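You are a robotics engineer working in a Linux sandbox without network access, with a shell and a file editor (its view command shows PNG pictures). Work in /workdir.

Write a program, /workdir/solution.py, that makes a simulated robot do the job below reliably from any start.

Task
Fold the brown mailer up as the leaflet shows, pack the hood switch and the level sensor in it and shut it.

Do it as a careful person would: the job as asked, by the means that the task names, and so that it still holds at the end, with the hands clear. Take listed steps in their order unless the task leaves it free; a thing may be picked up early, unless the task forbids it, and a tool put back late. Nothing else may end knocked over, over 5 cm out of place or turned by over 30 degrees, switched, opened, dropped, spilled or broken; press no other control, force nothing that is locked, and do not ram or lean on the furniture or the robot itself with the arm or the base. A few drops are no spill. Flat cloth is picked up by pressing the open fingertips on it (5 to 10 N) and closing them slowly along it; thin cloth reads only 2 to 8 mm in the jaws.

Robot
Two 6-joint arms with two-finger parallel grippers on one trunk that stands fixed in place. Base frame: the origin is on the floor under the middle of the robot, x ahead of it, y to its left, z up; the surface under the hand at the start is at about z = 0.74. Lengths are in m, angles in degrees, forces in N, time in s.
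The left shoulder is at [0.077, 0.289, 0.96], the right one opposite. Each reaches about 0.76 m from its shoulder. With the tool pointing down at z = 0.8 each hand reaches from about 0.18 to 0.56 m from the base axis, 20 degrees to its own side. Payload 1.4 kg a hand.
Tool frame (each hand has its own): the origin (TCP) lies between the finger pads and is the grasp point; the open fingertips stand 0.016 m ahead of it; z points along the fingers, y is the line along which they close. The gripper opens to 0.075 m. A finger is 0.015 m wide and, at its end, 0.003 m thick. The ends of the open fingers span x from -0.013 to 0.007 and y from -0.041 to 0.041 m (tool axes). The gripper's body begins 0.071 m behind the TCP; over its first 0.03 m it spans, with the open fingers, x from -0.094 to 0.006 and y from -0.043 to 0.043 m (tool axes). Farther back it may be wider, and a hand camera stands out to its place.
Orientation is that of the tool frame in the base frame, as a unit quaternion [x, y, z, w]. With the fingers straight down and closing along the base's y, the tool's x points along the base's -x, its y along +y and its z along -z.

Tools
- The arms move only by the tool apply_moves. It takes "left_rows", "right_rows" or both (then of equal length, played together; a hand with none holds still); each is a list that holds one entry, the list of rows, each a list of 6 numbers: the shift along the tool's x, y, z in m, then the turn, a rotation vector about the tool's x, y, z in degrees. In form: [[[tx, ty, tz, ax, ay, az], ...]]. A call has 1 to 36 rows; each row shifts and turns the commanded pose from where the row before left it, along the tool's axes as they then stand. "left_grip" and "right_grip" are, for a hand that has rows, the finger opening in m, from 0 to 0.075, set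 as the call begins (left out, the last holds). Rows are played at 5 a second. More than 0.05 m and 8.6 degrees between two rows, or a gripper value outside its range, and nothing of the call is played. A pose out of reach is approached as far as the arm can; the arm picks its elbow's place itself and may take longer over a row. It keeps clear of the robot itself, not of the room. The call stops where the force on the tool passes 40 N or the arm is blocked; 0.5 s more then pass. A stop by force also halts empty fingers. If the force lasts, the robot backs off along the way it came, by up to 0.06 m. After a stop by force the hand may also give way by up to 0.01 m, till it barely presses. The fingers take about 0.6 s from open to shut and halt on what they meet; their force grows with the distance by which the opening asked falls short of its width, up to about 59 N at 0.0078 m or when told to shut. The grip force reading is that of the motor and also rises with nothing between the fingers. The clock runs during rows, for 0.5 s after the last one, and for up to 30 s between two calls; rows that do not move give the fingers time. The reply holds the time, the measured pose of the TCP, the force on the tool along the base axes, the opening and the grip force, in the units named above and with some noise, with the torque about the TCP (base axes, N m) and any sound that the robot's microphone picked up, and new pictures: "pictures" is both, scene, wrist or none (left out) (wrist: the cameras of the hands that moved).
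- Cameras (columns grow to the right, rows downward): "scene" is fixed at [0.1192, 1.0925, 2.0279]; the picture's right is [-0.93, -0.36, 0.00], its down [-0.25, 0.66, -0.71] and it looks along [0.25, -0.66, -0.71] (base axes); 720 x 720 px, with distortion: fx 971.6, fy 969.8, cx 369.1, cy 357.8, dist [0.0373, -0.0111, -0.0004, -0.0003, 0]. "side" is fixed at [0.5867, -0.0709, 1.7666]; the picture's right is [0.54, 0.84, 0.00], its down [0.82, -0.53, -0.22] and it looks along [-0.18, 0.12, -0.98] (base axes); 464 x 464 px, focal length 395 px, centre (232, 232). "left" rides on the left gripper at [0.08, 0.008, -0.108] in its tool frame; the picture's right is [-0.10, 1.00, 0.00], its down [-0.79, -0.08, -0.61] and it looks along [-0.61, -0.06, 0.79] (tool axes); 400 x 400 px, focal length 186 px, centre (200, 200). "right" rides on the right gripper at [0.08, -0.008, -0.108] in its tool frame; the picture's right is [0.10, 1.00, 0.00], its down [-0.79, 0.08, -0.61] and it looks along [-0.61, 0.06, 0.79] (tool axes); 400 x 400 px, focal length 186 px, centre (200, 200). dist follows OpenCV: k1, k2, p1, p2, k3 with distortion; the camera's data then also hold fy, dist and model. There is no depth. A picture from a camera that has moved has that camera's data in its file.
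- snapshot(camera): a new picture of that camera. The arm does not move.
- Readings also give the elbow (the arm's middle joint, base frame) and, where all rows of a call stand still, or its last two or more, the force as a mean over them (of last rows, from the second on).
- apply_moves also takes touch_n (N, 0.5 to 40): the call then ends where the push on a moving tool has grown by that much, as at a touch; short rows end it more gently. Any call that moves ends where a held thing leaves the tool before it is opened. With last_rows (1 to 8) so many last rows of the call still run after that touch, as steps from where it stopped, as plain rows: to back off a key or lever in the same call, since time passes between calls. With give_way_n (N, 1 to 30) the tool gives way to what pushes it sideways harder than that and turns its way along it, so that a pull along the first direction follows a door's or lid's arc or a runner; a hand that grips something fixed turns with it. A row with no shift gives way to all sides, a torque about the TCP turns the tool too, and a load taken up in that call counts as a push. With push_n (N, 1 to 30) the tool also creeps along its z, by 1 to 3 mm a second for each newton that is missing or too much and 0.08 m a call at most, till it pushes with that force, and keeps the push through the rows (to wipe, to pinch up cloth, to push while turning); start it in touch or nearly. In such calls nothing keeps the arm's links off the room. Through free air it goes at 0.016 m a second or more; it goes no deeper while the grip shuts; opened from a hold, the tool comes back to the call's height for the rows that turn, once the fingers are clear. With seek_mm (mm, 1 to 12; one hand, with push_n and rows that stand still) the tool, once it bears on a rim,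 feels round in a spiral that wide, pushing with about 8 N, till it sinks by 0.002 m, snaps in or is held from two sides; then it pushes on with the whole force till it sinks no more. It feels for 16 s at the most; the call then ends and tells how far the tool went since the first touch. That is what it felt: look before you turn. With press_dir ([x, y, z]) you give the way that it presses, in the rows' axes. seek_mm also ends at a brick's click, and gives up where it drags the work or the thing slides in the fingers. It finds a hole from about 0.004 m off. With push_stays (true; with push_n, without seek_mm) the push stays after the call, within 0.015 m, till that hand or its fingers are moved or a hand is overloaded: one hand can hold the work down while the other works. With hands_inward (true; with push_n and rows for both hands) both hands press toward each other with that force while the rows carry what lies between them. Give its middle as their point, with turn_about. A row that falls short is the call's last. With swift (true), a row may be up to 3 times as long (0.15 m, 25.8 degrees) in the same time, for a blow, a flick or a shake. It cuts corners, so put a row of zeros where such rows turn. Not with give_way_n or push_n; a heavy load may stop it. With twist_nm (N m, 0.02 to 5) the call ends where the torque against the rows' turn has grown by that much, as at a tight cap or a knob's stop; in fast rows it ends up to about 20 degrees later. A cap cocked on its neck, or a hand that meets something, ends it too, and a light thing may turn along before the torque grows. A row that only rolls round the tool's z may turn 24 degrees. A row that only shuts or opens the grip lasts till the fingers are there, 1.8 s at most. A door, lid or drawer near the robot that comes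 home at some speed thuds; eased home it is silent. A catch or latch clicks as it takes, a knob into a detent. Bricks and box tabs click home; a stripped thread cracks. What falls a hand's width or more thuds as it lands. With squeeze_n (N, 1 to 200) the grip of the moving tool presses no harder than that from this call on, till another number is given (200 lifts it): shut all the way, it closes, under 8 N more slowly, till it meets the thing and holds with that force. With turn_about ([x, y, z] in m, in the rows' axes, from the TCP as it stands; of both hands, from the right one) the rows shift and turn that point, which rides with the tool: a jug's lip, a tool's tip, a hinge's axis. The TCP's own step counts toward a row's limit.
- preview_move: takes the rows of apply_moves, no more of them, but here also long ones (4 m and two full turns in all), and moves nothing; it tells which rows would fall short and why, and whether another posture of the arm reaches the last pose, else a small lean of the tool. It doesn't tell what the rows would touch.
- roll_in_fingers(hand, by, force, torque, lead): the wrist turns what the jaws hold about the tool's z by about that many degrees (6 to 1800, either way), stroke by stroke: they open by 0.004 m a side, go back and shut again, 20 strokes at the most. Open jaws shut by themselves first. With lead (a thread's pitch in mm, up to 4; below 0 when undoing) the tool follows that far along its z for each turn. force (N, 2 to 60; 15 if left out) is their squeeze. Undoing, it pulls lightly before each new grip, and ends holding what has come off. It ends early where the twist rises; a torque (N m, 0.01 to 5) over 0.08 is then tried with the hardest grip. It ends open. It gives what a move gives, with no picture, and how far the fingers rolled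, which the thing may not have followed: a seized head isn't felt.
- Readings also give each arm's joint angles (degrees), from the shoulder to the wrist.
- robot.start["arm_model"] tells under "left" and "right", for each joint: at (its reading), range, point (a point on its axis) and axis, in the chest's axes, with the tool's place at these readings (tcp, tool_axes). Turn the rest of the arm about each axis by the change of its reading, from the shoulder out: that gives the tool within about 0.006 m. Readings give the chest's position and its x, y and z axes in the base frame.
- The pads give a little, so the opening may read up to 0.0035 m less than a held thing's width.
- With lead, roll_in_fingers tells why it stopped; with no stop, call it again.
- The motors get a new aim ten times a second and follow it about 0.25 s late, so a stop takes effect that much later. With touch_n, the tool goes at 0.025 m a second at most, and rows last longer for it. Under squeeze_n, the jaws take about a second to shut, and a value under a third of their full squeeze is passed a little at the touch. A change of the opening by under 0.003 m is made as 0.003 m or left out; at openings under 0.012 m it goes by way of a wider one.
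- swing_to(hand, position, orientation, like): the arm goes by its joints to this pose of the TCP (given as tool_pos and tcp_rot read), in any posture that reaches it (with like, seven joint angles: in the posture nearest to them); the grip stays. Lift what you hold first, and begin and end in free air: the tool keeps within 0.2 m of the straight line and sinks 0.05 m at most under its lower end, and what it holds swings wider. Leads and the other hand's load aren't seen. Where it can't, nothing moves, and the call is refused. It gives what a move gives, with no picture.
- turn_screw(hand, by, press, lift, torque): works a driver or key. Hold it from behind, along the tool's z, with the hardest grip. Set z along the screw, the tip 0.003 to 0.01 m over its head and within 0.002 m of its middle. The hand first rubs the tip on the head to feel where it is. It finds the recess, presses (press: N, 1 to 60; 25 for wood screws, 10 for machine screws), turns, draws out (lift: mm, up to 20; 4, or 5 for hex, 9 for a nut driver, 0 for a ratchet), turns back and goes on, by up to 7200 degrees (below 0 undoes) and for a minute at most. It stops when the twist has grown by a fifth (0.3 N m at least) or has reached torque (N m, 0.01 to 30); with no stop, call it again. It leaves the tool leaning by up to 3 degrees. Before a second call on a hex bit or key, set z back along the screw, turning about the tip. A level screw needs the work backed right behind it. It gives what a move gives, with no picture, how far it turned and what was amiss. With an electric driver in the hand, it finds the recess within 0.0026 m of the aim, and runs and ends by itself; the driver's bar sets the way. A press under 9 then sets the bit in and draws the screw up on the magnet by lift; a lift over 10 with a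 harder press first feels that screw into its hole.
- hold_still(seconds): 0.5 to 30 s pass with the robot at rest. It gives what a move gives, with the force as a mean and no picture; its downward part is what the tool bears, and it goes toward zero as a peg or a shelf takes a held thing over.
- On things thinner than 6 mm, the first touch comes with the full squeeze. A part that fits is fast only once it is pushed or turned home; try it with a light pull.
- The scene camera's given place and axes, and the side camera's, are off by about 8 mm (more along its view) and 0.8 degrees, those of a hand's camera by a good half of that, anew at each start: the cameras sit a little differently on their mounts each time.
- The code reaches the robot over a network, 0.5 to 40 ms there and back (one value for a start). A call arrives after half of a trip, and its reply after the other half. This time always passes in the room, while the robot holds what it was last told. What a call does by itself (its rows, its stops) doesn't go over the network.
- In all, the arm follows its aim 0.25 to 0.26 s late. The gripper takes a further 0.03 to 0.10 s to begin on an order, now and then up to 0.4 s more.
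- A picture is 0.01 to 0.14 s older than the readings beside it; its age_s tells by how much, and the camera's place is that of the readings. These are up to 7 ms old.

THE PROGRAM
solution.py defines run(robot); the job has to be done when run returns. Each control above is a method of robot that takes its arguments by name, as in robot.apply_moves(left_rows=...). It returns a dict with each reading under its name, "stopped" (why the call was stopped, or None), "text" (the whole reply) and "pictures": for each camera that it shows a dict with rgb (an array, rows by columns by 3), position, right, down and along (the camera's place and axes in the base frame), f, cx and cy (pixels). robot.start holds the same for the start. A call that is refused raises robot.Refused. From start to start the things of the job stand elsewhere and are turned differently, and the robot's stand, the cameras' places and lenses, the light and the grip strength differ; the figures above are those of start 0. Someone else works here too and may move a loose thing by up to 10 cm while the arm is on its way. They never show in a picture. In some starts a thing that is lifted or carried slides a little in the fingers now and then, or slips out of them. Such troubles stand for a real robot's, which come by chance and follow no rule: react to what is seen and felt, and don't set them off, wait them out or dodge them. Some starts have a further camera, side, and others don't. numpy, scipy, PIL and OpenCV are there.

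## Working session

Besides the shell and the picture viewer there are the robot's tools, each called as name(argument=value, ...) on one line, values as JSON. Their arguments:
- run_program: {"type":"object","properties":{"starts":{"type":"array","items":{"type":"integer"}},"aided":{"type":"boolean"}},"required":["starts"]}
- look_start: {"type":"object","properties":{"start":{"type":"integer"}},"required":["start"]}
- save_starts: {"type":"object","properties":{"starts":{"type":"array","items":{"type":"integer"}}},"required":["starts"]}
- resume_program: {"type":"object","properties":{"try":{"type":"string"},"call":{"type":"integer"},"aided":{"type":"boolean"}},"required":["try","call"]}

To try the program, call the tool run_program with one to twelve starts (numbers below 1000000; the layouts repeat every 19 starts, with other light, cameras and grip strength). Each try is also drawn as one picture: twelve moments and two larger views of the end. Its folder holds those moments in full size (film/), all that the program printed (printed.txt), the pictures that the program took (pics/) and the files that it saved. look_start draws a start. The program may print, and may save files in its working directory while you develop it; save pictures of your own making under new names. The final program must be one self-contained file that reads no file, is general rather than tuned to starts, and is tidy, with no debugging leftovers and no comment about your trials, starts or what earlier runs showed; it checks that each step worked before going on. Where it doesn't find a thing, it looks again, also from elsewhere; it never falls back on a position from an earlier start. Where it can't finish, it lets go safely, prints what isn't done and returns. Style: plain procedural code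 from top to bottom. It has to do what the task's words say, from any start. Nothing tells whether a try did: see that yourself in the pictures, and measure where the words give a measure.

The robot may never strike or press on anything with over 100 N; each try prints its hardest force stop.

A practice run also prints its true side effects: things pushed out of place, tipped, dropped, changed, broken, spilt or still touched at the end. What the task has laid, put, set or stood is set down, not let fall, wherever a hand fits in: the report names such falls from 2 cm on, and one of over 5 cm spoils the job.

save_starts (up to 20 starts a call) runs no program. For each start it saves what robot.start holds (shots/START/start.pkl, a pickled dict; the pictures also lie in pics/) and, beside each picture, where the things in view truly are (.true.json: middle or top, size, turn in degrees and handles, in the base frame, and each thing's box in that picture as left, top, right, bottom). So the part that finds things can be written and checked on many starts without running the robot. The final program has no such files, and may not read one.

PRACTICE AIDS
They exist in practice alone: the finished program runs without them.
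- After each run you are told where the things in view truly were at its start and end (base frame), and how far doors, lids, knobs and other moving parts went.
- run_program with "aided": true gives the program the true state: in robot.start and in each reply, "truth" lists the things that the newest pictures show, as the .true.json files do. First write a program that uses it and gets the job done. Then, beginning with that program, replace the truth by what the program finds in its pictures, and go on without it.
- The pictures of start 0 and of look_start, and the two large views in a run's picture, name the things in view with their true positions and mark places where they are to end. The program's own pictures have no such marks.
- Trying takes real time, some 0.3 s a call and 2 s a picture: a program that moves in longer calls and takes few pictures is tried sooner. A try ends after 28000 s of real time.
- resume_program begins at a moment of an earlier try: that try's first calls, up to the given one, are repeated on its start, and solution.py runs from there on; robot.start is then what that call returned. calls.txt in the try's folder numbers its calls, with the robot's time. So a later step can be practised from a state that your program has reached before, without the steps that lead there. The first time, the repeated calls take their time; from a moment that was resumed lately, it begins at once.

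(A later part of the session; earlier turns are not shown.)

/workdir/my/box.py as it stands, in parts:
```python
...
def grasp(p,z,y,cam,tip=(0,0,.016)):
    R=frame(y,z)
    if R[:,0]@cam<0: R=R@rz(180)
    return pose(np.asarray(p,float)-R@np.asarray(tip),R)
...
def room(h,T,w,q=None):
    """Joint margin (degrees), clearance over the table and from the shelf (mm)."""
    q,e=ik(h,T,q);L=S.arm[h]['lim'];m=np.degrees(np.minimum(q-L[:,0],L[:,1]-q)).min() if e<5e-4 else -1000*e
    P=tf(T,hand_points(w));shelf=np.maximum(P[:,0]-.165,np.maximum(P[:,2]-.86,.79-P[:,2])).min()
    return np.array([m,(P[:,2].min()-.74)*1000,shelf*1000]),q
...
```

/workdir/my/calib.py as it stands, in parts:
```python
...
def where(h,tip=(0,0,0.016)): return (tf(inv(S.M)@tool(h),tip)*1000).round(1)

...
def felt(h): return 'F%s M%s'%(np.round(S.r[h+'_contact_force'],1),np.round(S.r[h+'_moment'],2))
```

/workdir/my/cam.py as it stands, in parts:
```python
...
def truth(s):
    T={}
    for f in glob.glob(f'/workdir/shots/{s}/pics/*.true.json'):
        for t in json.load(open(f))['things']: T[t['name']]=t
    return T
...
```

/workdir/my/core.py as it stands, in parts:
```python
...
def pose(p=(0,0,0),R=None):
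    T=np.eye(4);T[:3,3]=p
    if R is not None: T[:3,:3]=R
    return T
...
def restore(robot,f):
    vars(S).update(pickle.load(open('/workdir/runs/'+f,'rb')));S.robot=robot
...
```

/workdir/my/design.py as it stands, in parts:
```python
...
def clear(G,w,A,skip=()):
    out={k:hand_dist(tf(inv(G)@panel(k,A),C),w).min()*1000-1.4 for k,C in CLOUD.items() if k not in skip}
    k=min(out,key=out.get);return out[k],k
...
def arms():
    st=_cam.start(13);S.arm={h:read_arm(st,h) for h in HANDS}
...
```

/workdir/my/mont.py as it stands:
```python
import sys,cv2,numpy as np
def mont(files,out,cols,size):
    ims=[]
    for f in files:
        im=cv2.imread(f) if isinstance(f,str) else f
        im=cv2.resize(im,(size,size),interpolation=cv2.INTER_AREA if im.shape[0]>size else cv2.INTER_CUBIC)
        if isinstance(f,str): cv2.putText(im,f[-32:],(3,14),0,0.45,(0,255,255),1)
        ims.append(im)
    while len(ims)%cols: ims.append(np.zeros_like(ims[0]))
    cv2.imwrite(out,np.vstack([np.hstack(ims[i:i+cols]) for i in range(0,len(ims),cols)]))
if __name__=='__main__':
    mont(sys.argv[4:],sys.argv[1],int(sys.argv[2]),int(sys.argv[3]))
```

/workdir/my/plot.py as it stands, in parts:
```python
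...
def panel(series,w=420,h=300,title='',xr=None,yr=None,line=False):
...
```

resume_program(try="066_start13", call=253, aided=true)

```text
start 13: the program ran to its end; ended at 518 s after 77 calls; force stops 0; side effects: none; picture: runs/067_start13/film.png
truly, at the start (base frame, m): brown mailer middle [0.34, -0.037, 0.741], turned -93.0 degrees; hood switch middle [0.396, 0.359, 0.748], turned -58.0 degrees; brown mailer inside top [0.344, -0.037, 0.743], turned -93.0 degrees; level sensor middle [0.442, -0.24, 0.748], turned -94.0 degrees; brown mailer right wall top middle [0.332, -0.184, 0.741], turned to -0.0 degrees (shut 90.0, open 0.0); brown mailer right outer wall middle [0.334, -0.153, 0.741], turned to -0.0 degrees (shut 90.0, open 0.0); brown mailer right inner wall middle [0.331, -0.214, 0.741], turned to -0.0 degrees (shut 90.0, open 0.0); brown mailer right back ear middle [0.409, -0.147, 0.741], turned to 0.0 degrees (shut 90.0, open 0.0); brown mailer right front ear middle [0.259, -0.139, 0.741], turned to -0.0 degrees (shut 90.0, open 0.0); brown mailer right lid wing middle [0.486, -0.142, 0.741], turned to 0.0 degrees (shut 90.0, open 0.0); brown mailer back wall middle [0.417, -0.041, 0.741], turned to -0.0 degrees (shut 90.0, open 0.0); brown mailer left front ear middle [0.271, 0.073, 0.741], turned to -0.0 degrees (shut 90.0, open 0.0); brown mailer front wall middle [0.264, -0.033, 0.741], turned to 0.0 degrees (shut 90.0, open 0.0); brown mailer left outer wall middle [0.346, 0.079, 0.741], turned to -0.0 degrees (shut 90.0, open 0.0); brown mailer left wall top middle [0.348, 0.11, 0.741], turned to -0.0 degrees (shut 90.0, open 0.0); brown mailer left inner wall middle [0.349, 0.139, 0.741], turned to -0.0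 degrees (shut 90.0, open 0.0)
truly, at the end (base frame, m): brown mailer middle [0.377, -0.011, 0.741], turned -83.0 degrees; hood switch middle [0.391, 0.029, 0.751], turned 7.0 degrees; brown mailer inside top [0.381, -0.011, 0.743], turned -83.0 degrees; level sensor middle [0.295, -0.502, 0.748], turned -94.0 degrees; brown mailer right lid wing middle [0.409, -0.104, 0.836], turned to 20.5 degrees (shut 90.0, open 0.0); brown mailer left wall top middle [0.367, 0.073, 0.797], turned to 80.1 degrees (shut 90.0, open 0.0); brown mailer left lid wing middle [0.398, 0.088, 0.842], turned to -16.8 degrees (shut 90.0, open 0.0); brown mailer right wall top middle [0.386, -0.096, 0.796], turned to 92.8 degrees (shut 90.0, open 0.0); brown mailer left outer wall middle [0.367, 0.077, 0.769], turned to 89.6 degrees (shut 90.0, open 0.0); brown mailer left inner wall middle [0.367, 0.07, 0.771], turned to 99.1 degrees (shut 90.0, open 0.0); brown mailer right outer wall middle [0.387, -0.099, 0.769], turned to 89.5 degrees (shut 90.0, open 0.0); brown mailer right inner wall middle [0.386, -0.092, 0.769], turned to 86.5 degrees (shut 90.0, open 0.0); brown mailer right front ear middle [0.359, -0.099, 0.767], turned to 89.4 degrees (shut 90.0, open 0.0); brown mailer right back ear middle [0.414, -0.093, 0.767], turned to 89.4 degrees (shut 90.0, open 0.0); brown mailer front wall middle [0.328, -0.017, 0.769], turned to 90.3 degrees (shut 90.0, open 0.0); brown mailer tuck flap middle [0.368, -0.012, 0.9], turned to 13.2 degrees (shut 90.0, open 0.0)
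truly, parts that move: brown mailer right wall top turns from 90 (shut) to 0 (open) degrees: -0 at the start, -0 to 99 on the way, 92.8 at the end; brown mailer right outer wall turns from 90 (shut) to 0 (open) degrees: -0 at the start, -0 to 90.5 on the way, 89.5 at the end; brown mailer right inner wall turns from 90 (shut) to 0 (open) degrees: -0 at the start, -0 to 109.9 on the way, 86.5 at the end; brown mailer right back ear turns from 90 (shut) to 0 (open) degrees: 0 at the start, -12.1 to 170.8 on the way, 89.4 at the end; brown mailer right front ear turns from 90 (shut) to 0 (open) degrees: -0 at the start, -35.1 to 156.1 on the way, 89.4 at the end; brown mailer right lid wing turns from 90 (shut) to 0 (open) degrees: 0 at the start, -3.4 to 40.2 on the way, 20.5 at the end; brown mailer back wall turns from 90 (shut) to 0 (open) degrees: -0 at the start, -0 to 91.4 on the way, 90.4 at the end; brown mailer left front ear turns from 90 (shut) to 0 (open) degrees: -0 at the start, -0 to 90 on the way, 89.4 at the end
#255 M[399, 18, 741],-86.0,t0 F=89? B=91? lfe=90 rfe=89 lbe=90? rbe=89 lo=90 lt=81 li=98 ro=90 rt=81 ri=98 lid=-1 lw=-11 rw=-1
w0.0 f30.3 0 F=89? B=91? lid=-1 lw=-11 rw=-1?
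w0.0 f30.9 [ 10.4 -29.1   5.7] [ 10.4 -29.1   5.7] 0 F=89 B=91 lid=-1 lw=-11? rw=-1
#266 M[398, 17, 741],-86.0,t0 F=89 B=91 lfe=90? rfe=89 lbe=90? rbe=89 lo=90? lt=81 li=98? ro=90 rt=81 ri=98 lid=-1 lw=-11 rw=-1
w29.5 f20.9 0 F=89 B=91 lid=-1? lw=-11 rw=-1
w29.2 f26.9 [13.3 11.2 16.5] [13.2 40.4 16.3] 0 F=89 B=91 lid=-1 lw=-11 rw=-1?
#277 M[412, 9, 741],-89.0,t0 F=89 B=91 lfe=89? rfe=89 lbe=90? rbe=89? lo=90 lt=81 li=98 ro=90 rt=81 ri=98 lid=-1 lw=-11 rw=-1?
lid held w2.2 f54.2 0 F=89 B=91 lw=-11? rw=-1
#283 M[409, 9, 742],-89.0,t0 F=89 B=91 lfe=89? rfe=89 lbe=90? rbe=89 lo=90? lt=81 li=98 ro=90 rt=81 ri=98 lid=-2 lw=-11? rw=-1
38 [-5. -0.  4.] 0 F=89 B=91 lid=-1 lw=-11 rw=4 tuck=14
105 [-19.   0. -23.] 0 F=89 B=91 lid=-1 lw=-11 rw=4 tuck=35
172 [-41.   2. -36.] 28 F=89 B=91 lid=26 lw=-11 rw=-3 tuck=26
held 28 F=89 B=90 lid=26 lw=-11 rw=-2 tuck=24
#294 M[392, 1, 766],-89.0,t31 F=89 B=90 lfe=89? rfe=89 lbe=90? rbe=89 lo=90? lt=81 li=98? ro=90 rt=81 ri=98 lid=28 lw=-11 rw=4 tuck=18
30 [24.  2. 12.] 33 F=89? B=90? lid=30 lw=-17 rw=2 tuck=18?
99 [ 4. -6.  9.] 48 F=89? B=90? lid=42 lw=-17 tuck=18?
168 [-11.  -0. -10.] 62 F=89? B=90? lid=53 lw=-17 rw=-3 tuck=18?
held 62 F=89? B=90? lid=54 lw=-17 rw=-3 tuck=18?
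#305 M[377, -10, 785],-93.0,t64 F=90 B=90 lfe=89? rfe=89 lbe=90? rbe=89 lo=90 lt=80 li=99 ro=90 rt=90 ri=90 lid=56 lw=-17? rw=-3 tuck=18?
#310 M[405, -15, 741],-81.0,t0 F=90 B=90 lfe=89? rfe=89 lbe=90? rbe=89 lo=90? lt=80 li=99 ro=90 rt=93 ri=86 lid=25 lw=-17? rw=-1 tuck=18
held w2.2 f54.0 0 F=90 B=90 lid=25 lw=-17 rw=-1 tuck=18?
#315 M[398, -17, 742],-81.0,t0 F=90 B=90 lfe=89? rfe=89? lbe=90? rbe=89 lo=90 lt=80 li=99 ro=90 rt=93 ri=86 lid=25 lw=-17 rw=-1 tuck=18?
36 [ 9. -1.  2.] 0 F=90 B=90? lid=27 lw=-17 rw=40 tuck=18?
102 [-20.   8. -11.] 0 F=91 B=90? lid=27 lw=-17 rw=38 tuck=18?
168 [-21.   5. -18.] 0 F=91 B=90? lid=27 lw=-17 rw=34 tuck=14
held 0 F=91 B=90? lid=27 lw=-17 rw=35 tuck=14
#326 M[387, -12, 741],-83.0,t0 F=91 B=90 lfe=89? rfe=89 lbe=90? rbe=89? lo=90 lt=80 li=99 ro=90 rt=93 ri=86? lid=26 lw=-17 rw=20 tuck=13
#330 M[377, -11, 741],-83.0,t0 F=90 B=90? lfe=89? rfe=89 lbe=90? rbe=89 lo=90 lt=80 li=99 ro=90 rt=93 ri=86 lid=26? lw=-17 rw=20 tuck=13
```

```bash
cd /workdir/runs/067_start13; ls pics | grep png | tr '\n' ' '; python ../../my/mont.py /workdir/my/a.png 4 330 $(ls pics/*.png | head -13 | tail -12)
```

```text
300_right.png 303_scene.png 306_right.png 310_right.png 315_right.png 318_left.png 322_left.png 327_left.png 333_right.png 337_left.png 339_left.png 342_left.png 345_left.png 349_left.png 351_left.png 353_left.png 357_left.png 362_right.png 367_right.png 371_right.png 373_right.png 376_right.png 379_right.png 383_left.png 
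```

View /workdir/my/a.png

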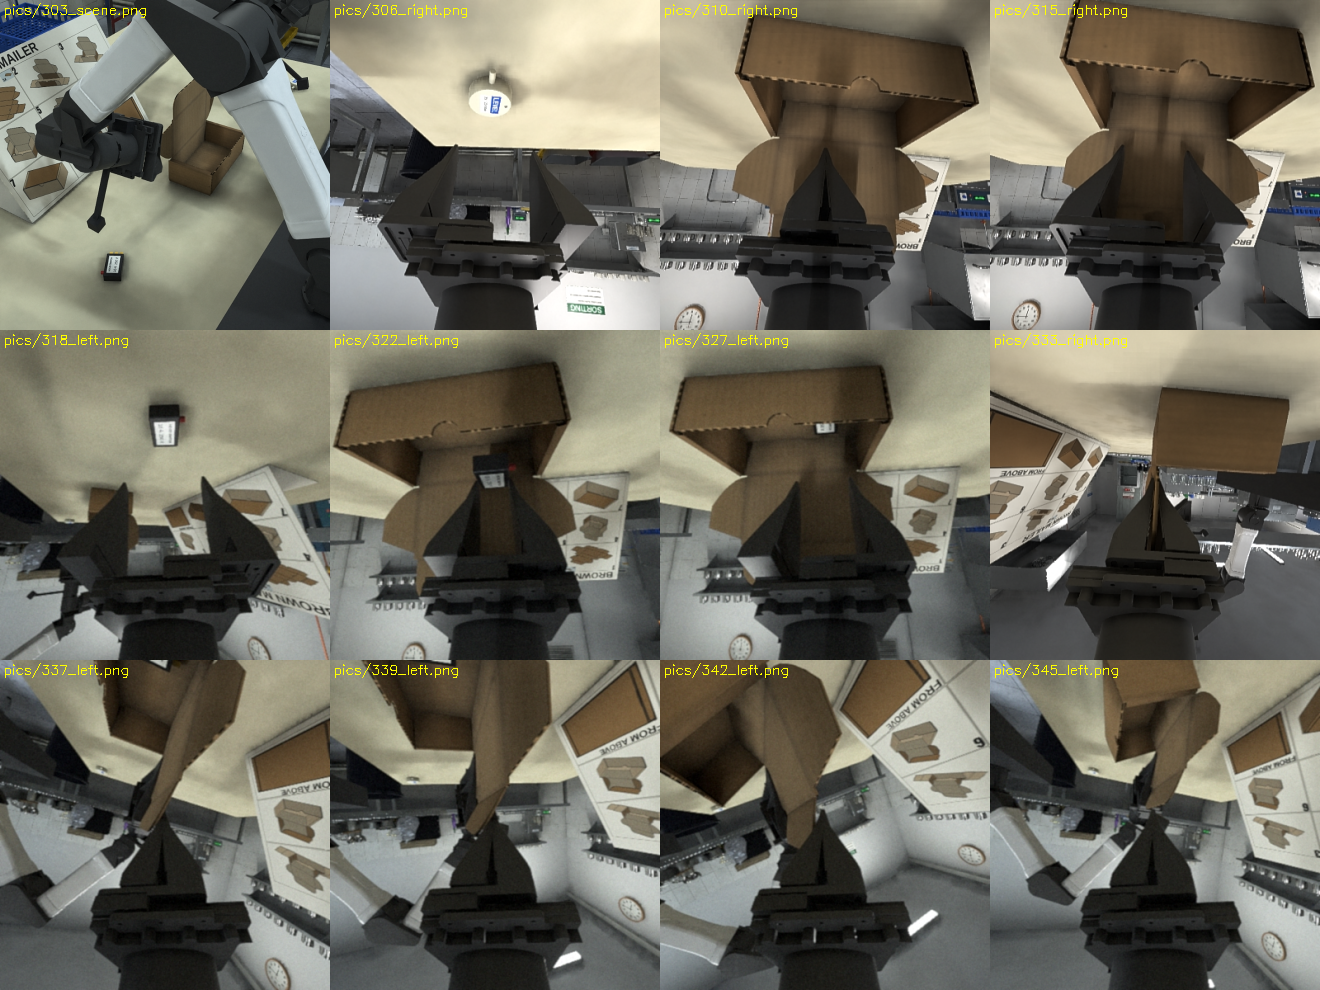

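View /workdir/runs/067_start13/film.png

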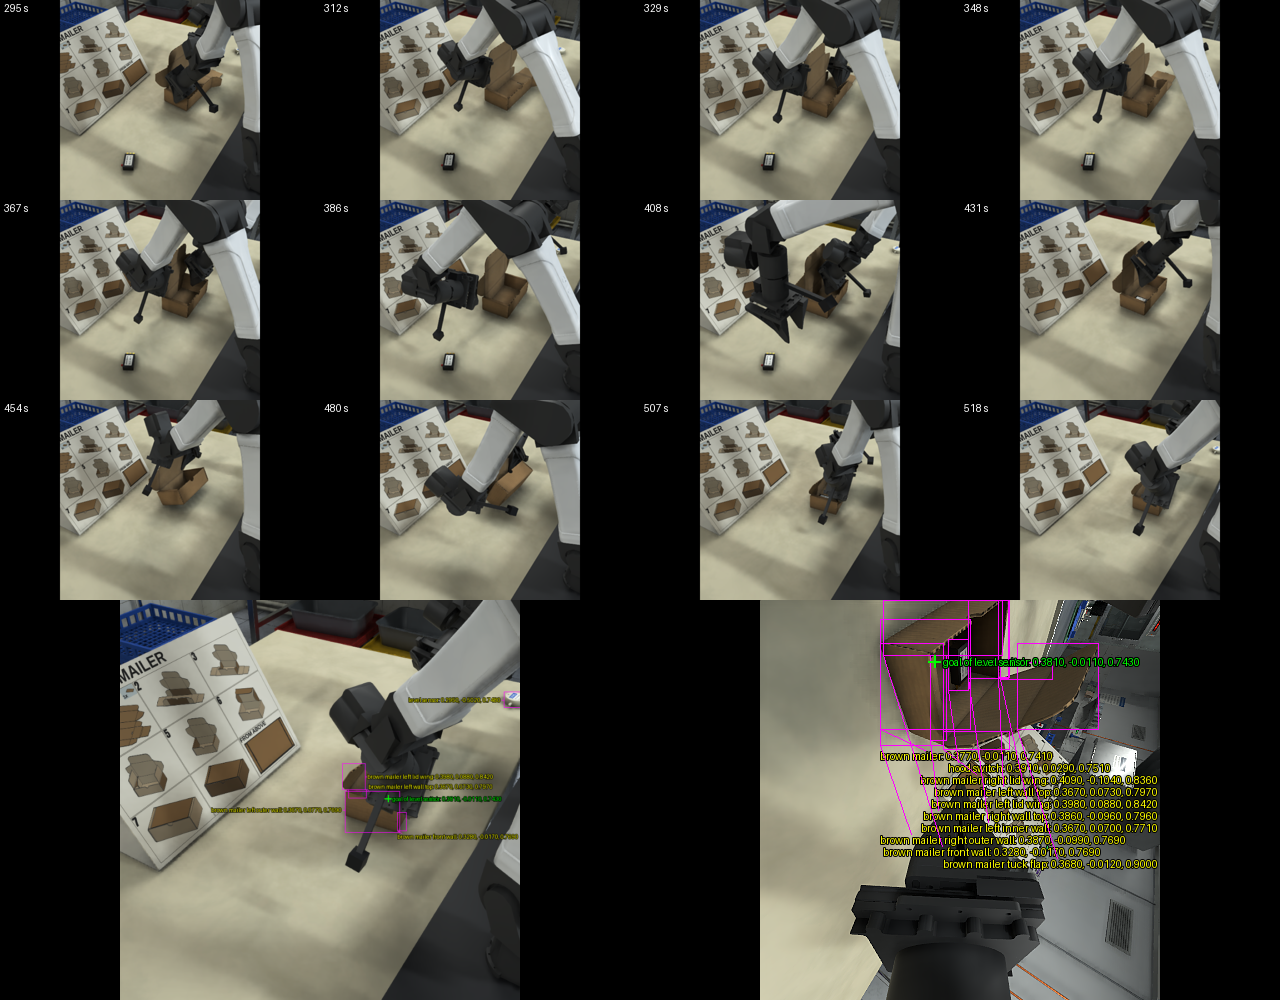

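```bash
cd /workdir/my; cat > t1.py <<'E'
from steps import *
for n in list(range(256,263))+list(range(270,277)):
    restore(None,'067_start13/st/%d.pkl'%n);h='right' if n<265 else 'left';it=S.truth['level sensor' if n<265 else 'hood switch'];m=S.truth['brown mailer']
    print(n,where(h),m['centre'],m['yaw'],m['tilt'],m['n']==S.n,it['centre'],it['yaw'],it.get('tilt'),it['n']==S.n,felt(h))
E
python t1.py
```

```text
256 [   3.  -122.7  105.2] [0.399, 0.018, 0.741] -86.0 0 True [0.362, -0.448, 0.748] -95.0 0 True F[ 1.5  0.7 -3.5] M[-0.06 -0.1  -0.11]
257 [ -66.5 -464.7   74.5] [0.399, 0.018, 0.741] -86.0 0 True [0.362, -0.448, 0.748] -95.0 0 True F[-6.9  0.1  0.8] M[ 0.14 -0.09  0.1 ]
258 [ -66.5 -464.7   74.5] [0.399, 0.018, 0.741] -86.0 0 True [0.362, -0.448, 0.748] -95.0 0 True F[-6.9  0.1  0.8] M[ 0.14 -0.09  0.1 ]
259 [ -72.2 -464.2    4.7] [0.399, 0.018, 0.741] -86.0 0 True [0.295, -0.502, 0.748] -94.0 0 True F[1.2 1.9 4.3] M[0.13 0.2  0.01]
260 [ -74.4 -464.5    4.6] [0.399, 0.018, 0.741] -86.0 0 True [0.295, -0.502, 0.748] -94.0 0 True F[0.4 0.8 5.2] M[0.1  0.14 0.1 ]
261 [  4.5 -21.9  89.1] [0.399, 0.018, 0.741] -86.0 0 True [0.295, -0.502, 0.748] -94.0 0 True F[-3.2 -7.3  0.4] M[0.11 0.04 0.15]
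262 [  4.5 -21.9  89.1] [0.399, 0.018, 0.741] -86.0 0 True [0.295, -0.502, 0.748] -94.0 0 True F[-3.2 -7.3  0.4] M[0.11 0.04 0.15]
270 [ 16.3 343.7   2.9] [0.398, 0.017, 0.741] -86.0 0 True [0.396, 0.359, 0.748] -58.0 0 True F[ 0.6 -1.   4.2] M[0.   0.17 0.08]
271 [ 16.7 343.3   2.2] [0.398, 0.017, 0.741] -86.0 0 True [0.396, 0.359, 0.748] -58.0 0 True F[ 1.2 -1.   3.3] M[-0.01  0.13  0.13]
272 [-1.3 28.7 81.6] [0.398, 0.017, 0.741] -86.0 0 True [0.395, 0.048, 0.812] 3.0 1 True F[-4.1  6.5 -0.2] M[-0.1  -0.06 -0.1 ]
273 [-1.3 28.7 81.6] [0.398, 0.017, 0.741] -86.0 0 True [0.395, 0.048, 0.812] 3.0 1 True F[-4.1  6.5 -0.2] M[-0.1  -0.06 -0.1 ]
274 [16.3 25.8 18.9] [0.416, 0.005, 0.741] -87.0 0 True [0.413, 0.045, 0.751] 4.0 0 True F[-1.3 -0.1 11.9] M[-0.16  0.28 -0.03]
275 [13.9 28.2 12. ] [0.413, 0.008, 0.742] -89.0 0 True [0.412, 0.048, 0.751] 3.0 0 True F[-1.2  1.4 -1.1] M[-0.03  0.03 -0.04]
276 [ 2.7 24.3 97. ] [0.412, 0.009, 0.741] -89.0 0 True [0.41, 0.049, 0.751] 3.0 0 True F[ 0.5  2.1 -4.4] M[ 0.03 -0.18 -0.03]
```

```bash
cd /workdir/my; cat > t1.py <<'E'
from steps import *
arms()
A={k:90 for k in PANELS};A.update({'lid':5,'tuck':0,'left wing':-10,'right wing':0})
for x,y,yaw in((.40,0,0),(.40,-.05,0),(.40,-.05,12),(.37,-.05,0),(.40,-.05,-12)):
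 for t in(55,68,80):
  M=pose([x,y,.74],rz(yaw));q=None;out=[]
  for a in(0,45,90,110,130,145):
    A['tuck']=a;G=panel('tuck',A)@grasp(X*.220+Y*.052+Z*MID,-X-Y*np.tan(np.radians(t)),Z,Y)
    m,q=room('left',M@G,.003,q);out.append('%d:%.0f/%.0f/%.0f/%.0f'%(a,*m,clear(G,.003,A,('tuck',))[0]))
  print(x,y,yaw,t,' '.join(out),np.degrees(q).round())
E
python t1.py
```

```text
0.4 0 0 55 0:39/152/217/10 45:29/136/123/10 90:-241/91/55/10 110:-626/37/73/-0 130:-487/-18/108/-13 145:-495/-47/148/-14 [-148.  118.  158.  -88.  178.  -26.]
0.4 0 0 68 0:25/119/218/11 45:30/114/127/11 90:-166/92/94/11 110:-381/47/108/8 130:-587/10/136/-13 145:-550/-12/163/-14 [ -30.  113.  168.  -88.    2. -118.]
0.4 0 0 80 0:14/91/219/12 45:21/96/145/12 90:-95/94/137/12 110:-190/53/137/9 130:-273/24/150/5 145:-389/13/171/-1 [  13.   75.  158.  -88.   22. -118.]
0.4 -0.05 0 55 0:42/152/217/10 45:34/136/123/10 90:-166/91/55/10 110:-438/37/73/-0 130:-532/-18/108/-13 145:-507/-47/148/-14 [-148.  118.  161.  -88.  178.   -8.]
0.4 -0.05 0 68 0:30/119/218/11 45:34/114/127/11 90:-127/92/94/11 110:-320/47/108/8 130:-493/10/136/-13 145:-549/-12/163/-14 [-148.  118.  159.  -88.  178.  -96.]
0.4 -0.05 0 80 0:20/91/219/12 45:24/96/145/12 90:-74/94/137/12 110:-149/53/137/9 130:-221/24/150/5 145:-320/13/171/-1 [  22.   74.  143.  -88.   33. -118.]
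0.4 -0.05 12 55 0:51/152/195/10 45:31/136/109/10 90:-170/91/18/10 110:-452/37/33/-0 130:-779/-18/68/-13 145:-790/-47/106/-14 [173. 118. 175. -88.   2. 118.]
0.4 -0.05 12 68 0:41/119/178/11 45:27/114/101/11 90:-172/92/47/11 110:-381/47/60/8 130:-589/10/87/-13 145:-480/-12/119/-14 [-148.  118.  168.  -88.  178.   -3.]
0.4 -0.05 12 80 0:33/91/175/12 45:14/96/106/12 90:-131/94/82/12 110:-230/53/93/9 130:-398/24/112/5 145:-627/13/134/-1 [  41.   99.  175.  -88.   85. -118.]
0.37 -0.05 0 55 0:43/152/187/10 45:29/136/98/10 90:-225/91/25/10 110:-568/37/43/-0 130:-469/-18/78/-13 145:-483/-47/118/-14 [-148.  118.  162.  -88.  178.   -7.]
0.37 -0.05 0 68 0:31/119/188/11 45:27/114/103/11 90:-181/92/64/11 110:-386/47/78/8 130:-609/10/106/-13 145:-461/-12/133/-14 [-148.  118.  167.  -88.  178.    2.]
0.37 -0.05 0 80 0:21/91/189/12 45:19/96/115/12 90:-114/94/107/12 110:-206/53/107/9 130:-322/24/120/5 145:-478/13/141/-1 [  26.   73.  175.  -88.   43. -118.]
0.4 -0.05 -12 55 0:36/152/233/10 45:42/136/145/10 90:-125/91/101/10 110:-411/37/119/-0 130:-535/-18/151/-13 145:-482/-47/177/-14 [-148.  118.  124.   61.  178.  118.]
0.4 -0.05 -12 68 0:22/119/239/11 45:29/114/159/11 90:-76/92/147/11 110:-227/47/149/8 130:-465/10/165/-13 145:-581/-12/188/-14 [  21.   84.  175.  -88.   26. -109.]
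0.4 -0.05 -12 80 0:10/91/245/12 45:14/96/175/12 90:-31/94/170/12 110:-116/53/167/9 130:-189/24/179/5 145:-232/13/199/-1 [  19.   80.  114.  -88.   15. -114.]
```

```bash
cd /workdir; ls; wc -l my/*.py solution.py; cat solution.py
```

```text
my
pics
runs
shots
solution.py
start0
   24 my/an1.py
   16 my/an2.py
   28 my/an3.py
   15 my/an4.py
   18 my/an5.py
   32 my/an6.py
   25 my/an7.py
    7 my/an8.py
   71 my/blank.py
  114 my/box.py
   64 my/calib.py
   21 my/cam.py
  164 my/core.py
   53 my/design.py
   41 my/feas.py
   16 my/geo1.py
  128 my/lib.py
   12 my/mont.py
  115 my/ops.py
   19 my/plot.py
  322 my/steps.py
   10 my/t1.py
   15 my/top.py
    9 my/ws.py
   16 solution.py
 1355 total
import sys; sys.path.insert(0,'/workdir/my')
from steps import *
def run(robot):
    resume(robot,'066_start13/st/253.pkl');h='left';o='right';S.hide='lt li lfe lbe lo rfe rbe ro rt ri'.split();S.clicks=0
    park('left')
    pack('right','level sensor',-.028,.048);look('right');park('right')
    pack('left','hood switch',.030,.036);look('left');park('left')
    hold_lid(o);go(right=lid_borne(o,14,90));look(o)
    fold_flap(h,'tuck',5,172,5);look(h)
    fold_flap(h,'left wing',3);look(h);park(h)
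    leave_lid(o);look(o)
    hold_front(h);look(o)
    fold_flap(o,'right wing',3);look(o)
    leave_front(h);look(h)
if __name__=='__main__':
    dry(run)
```

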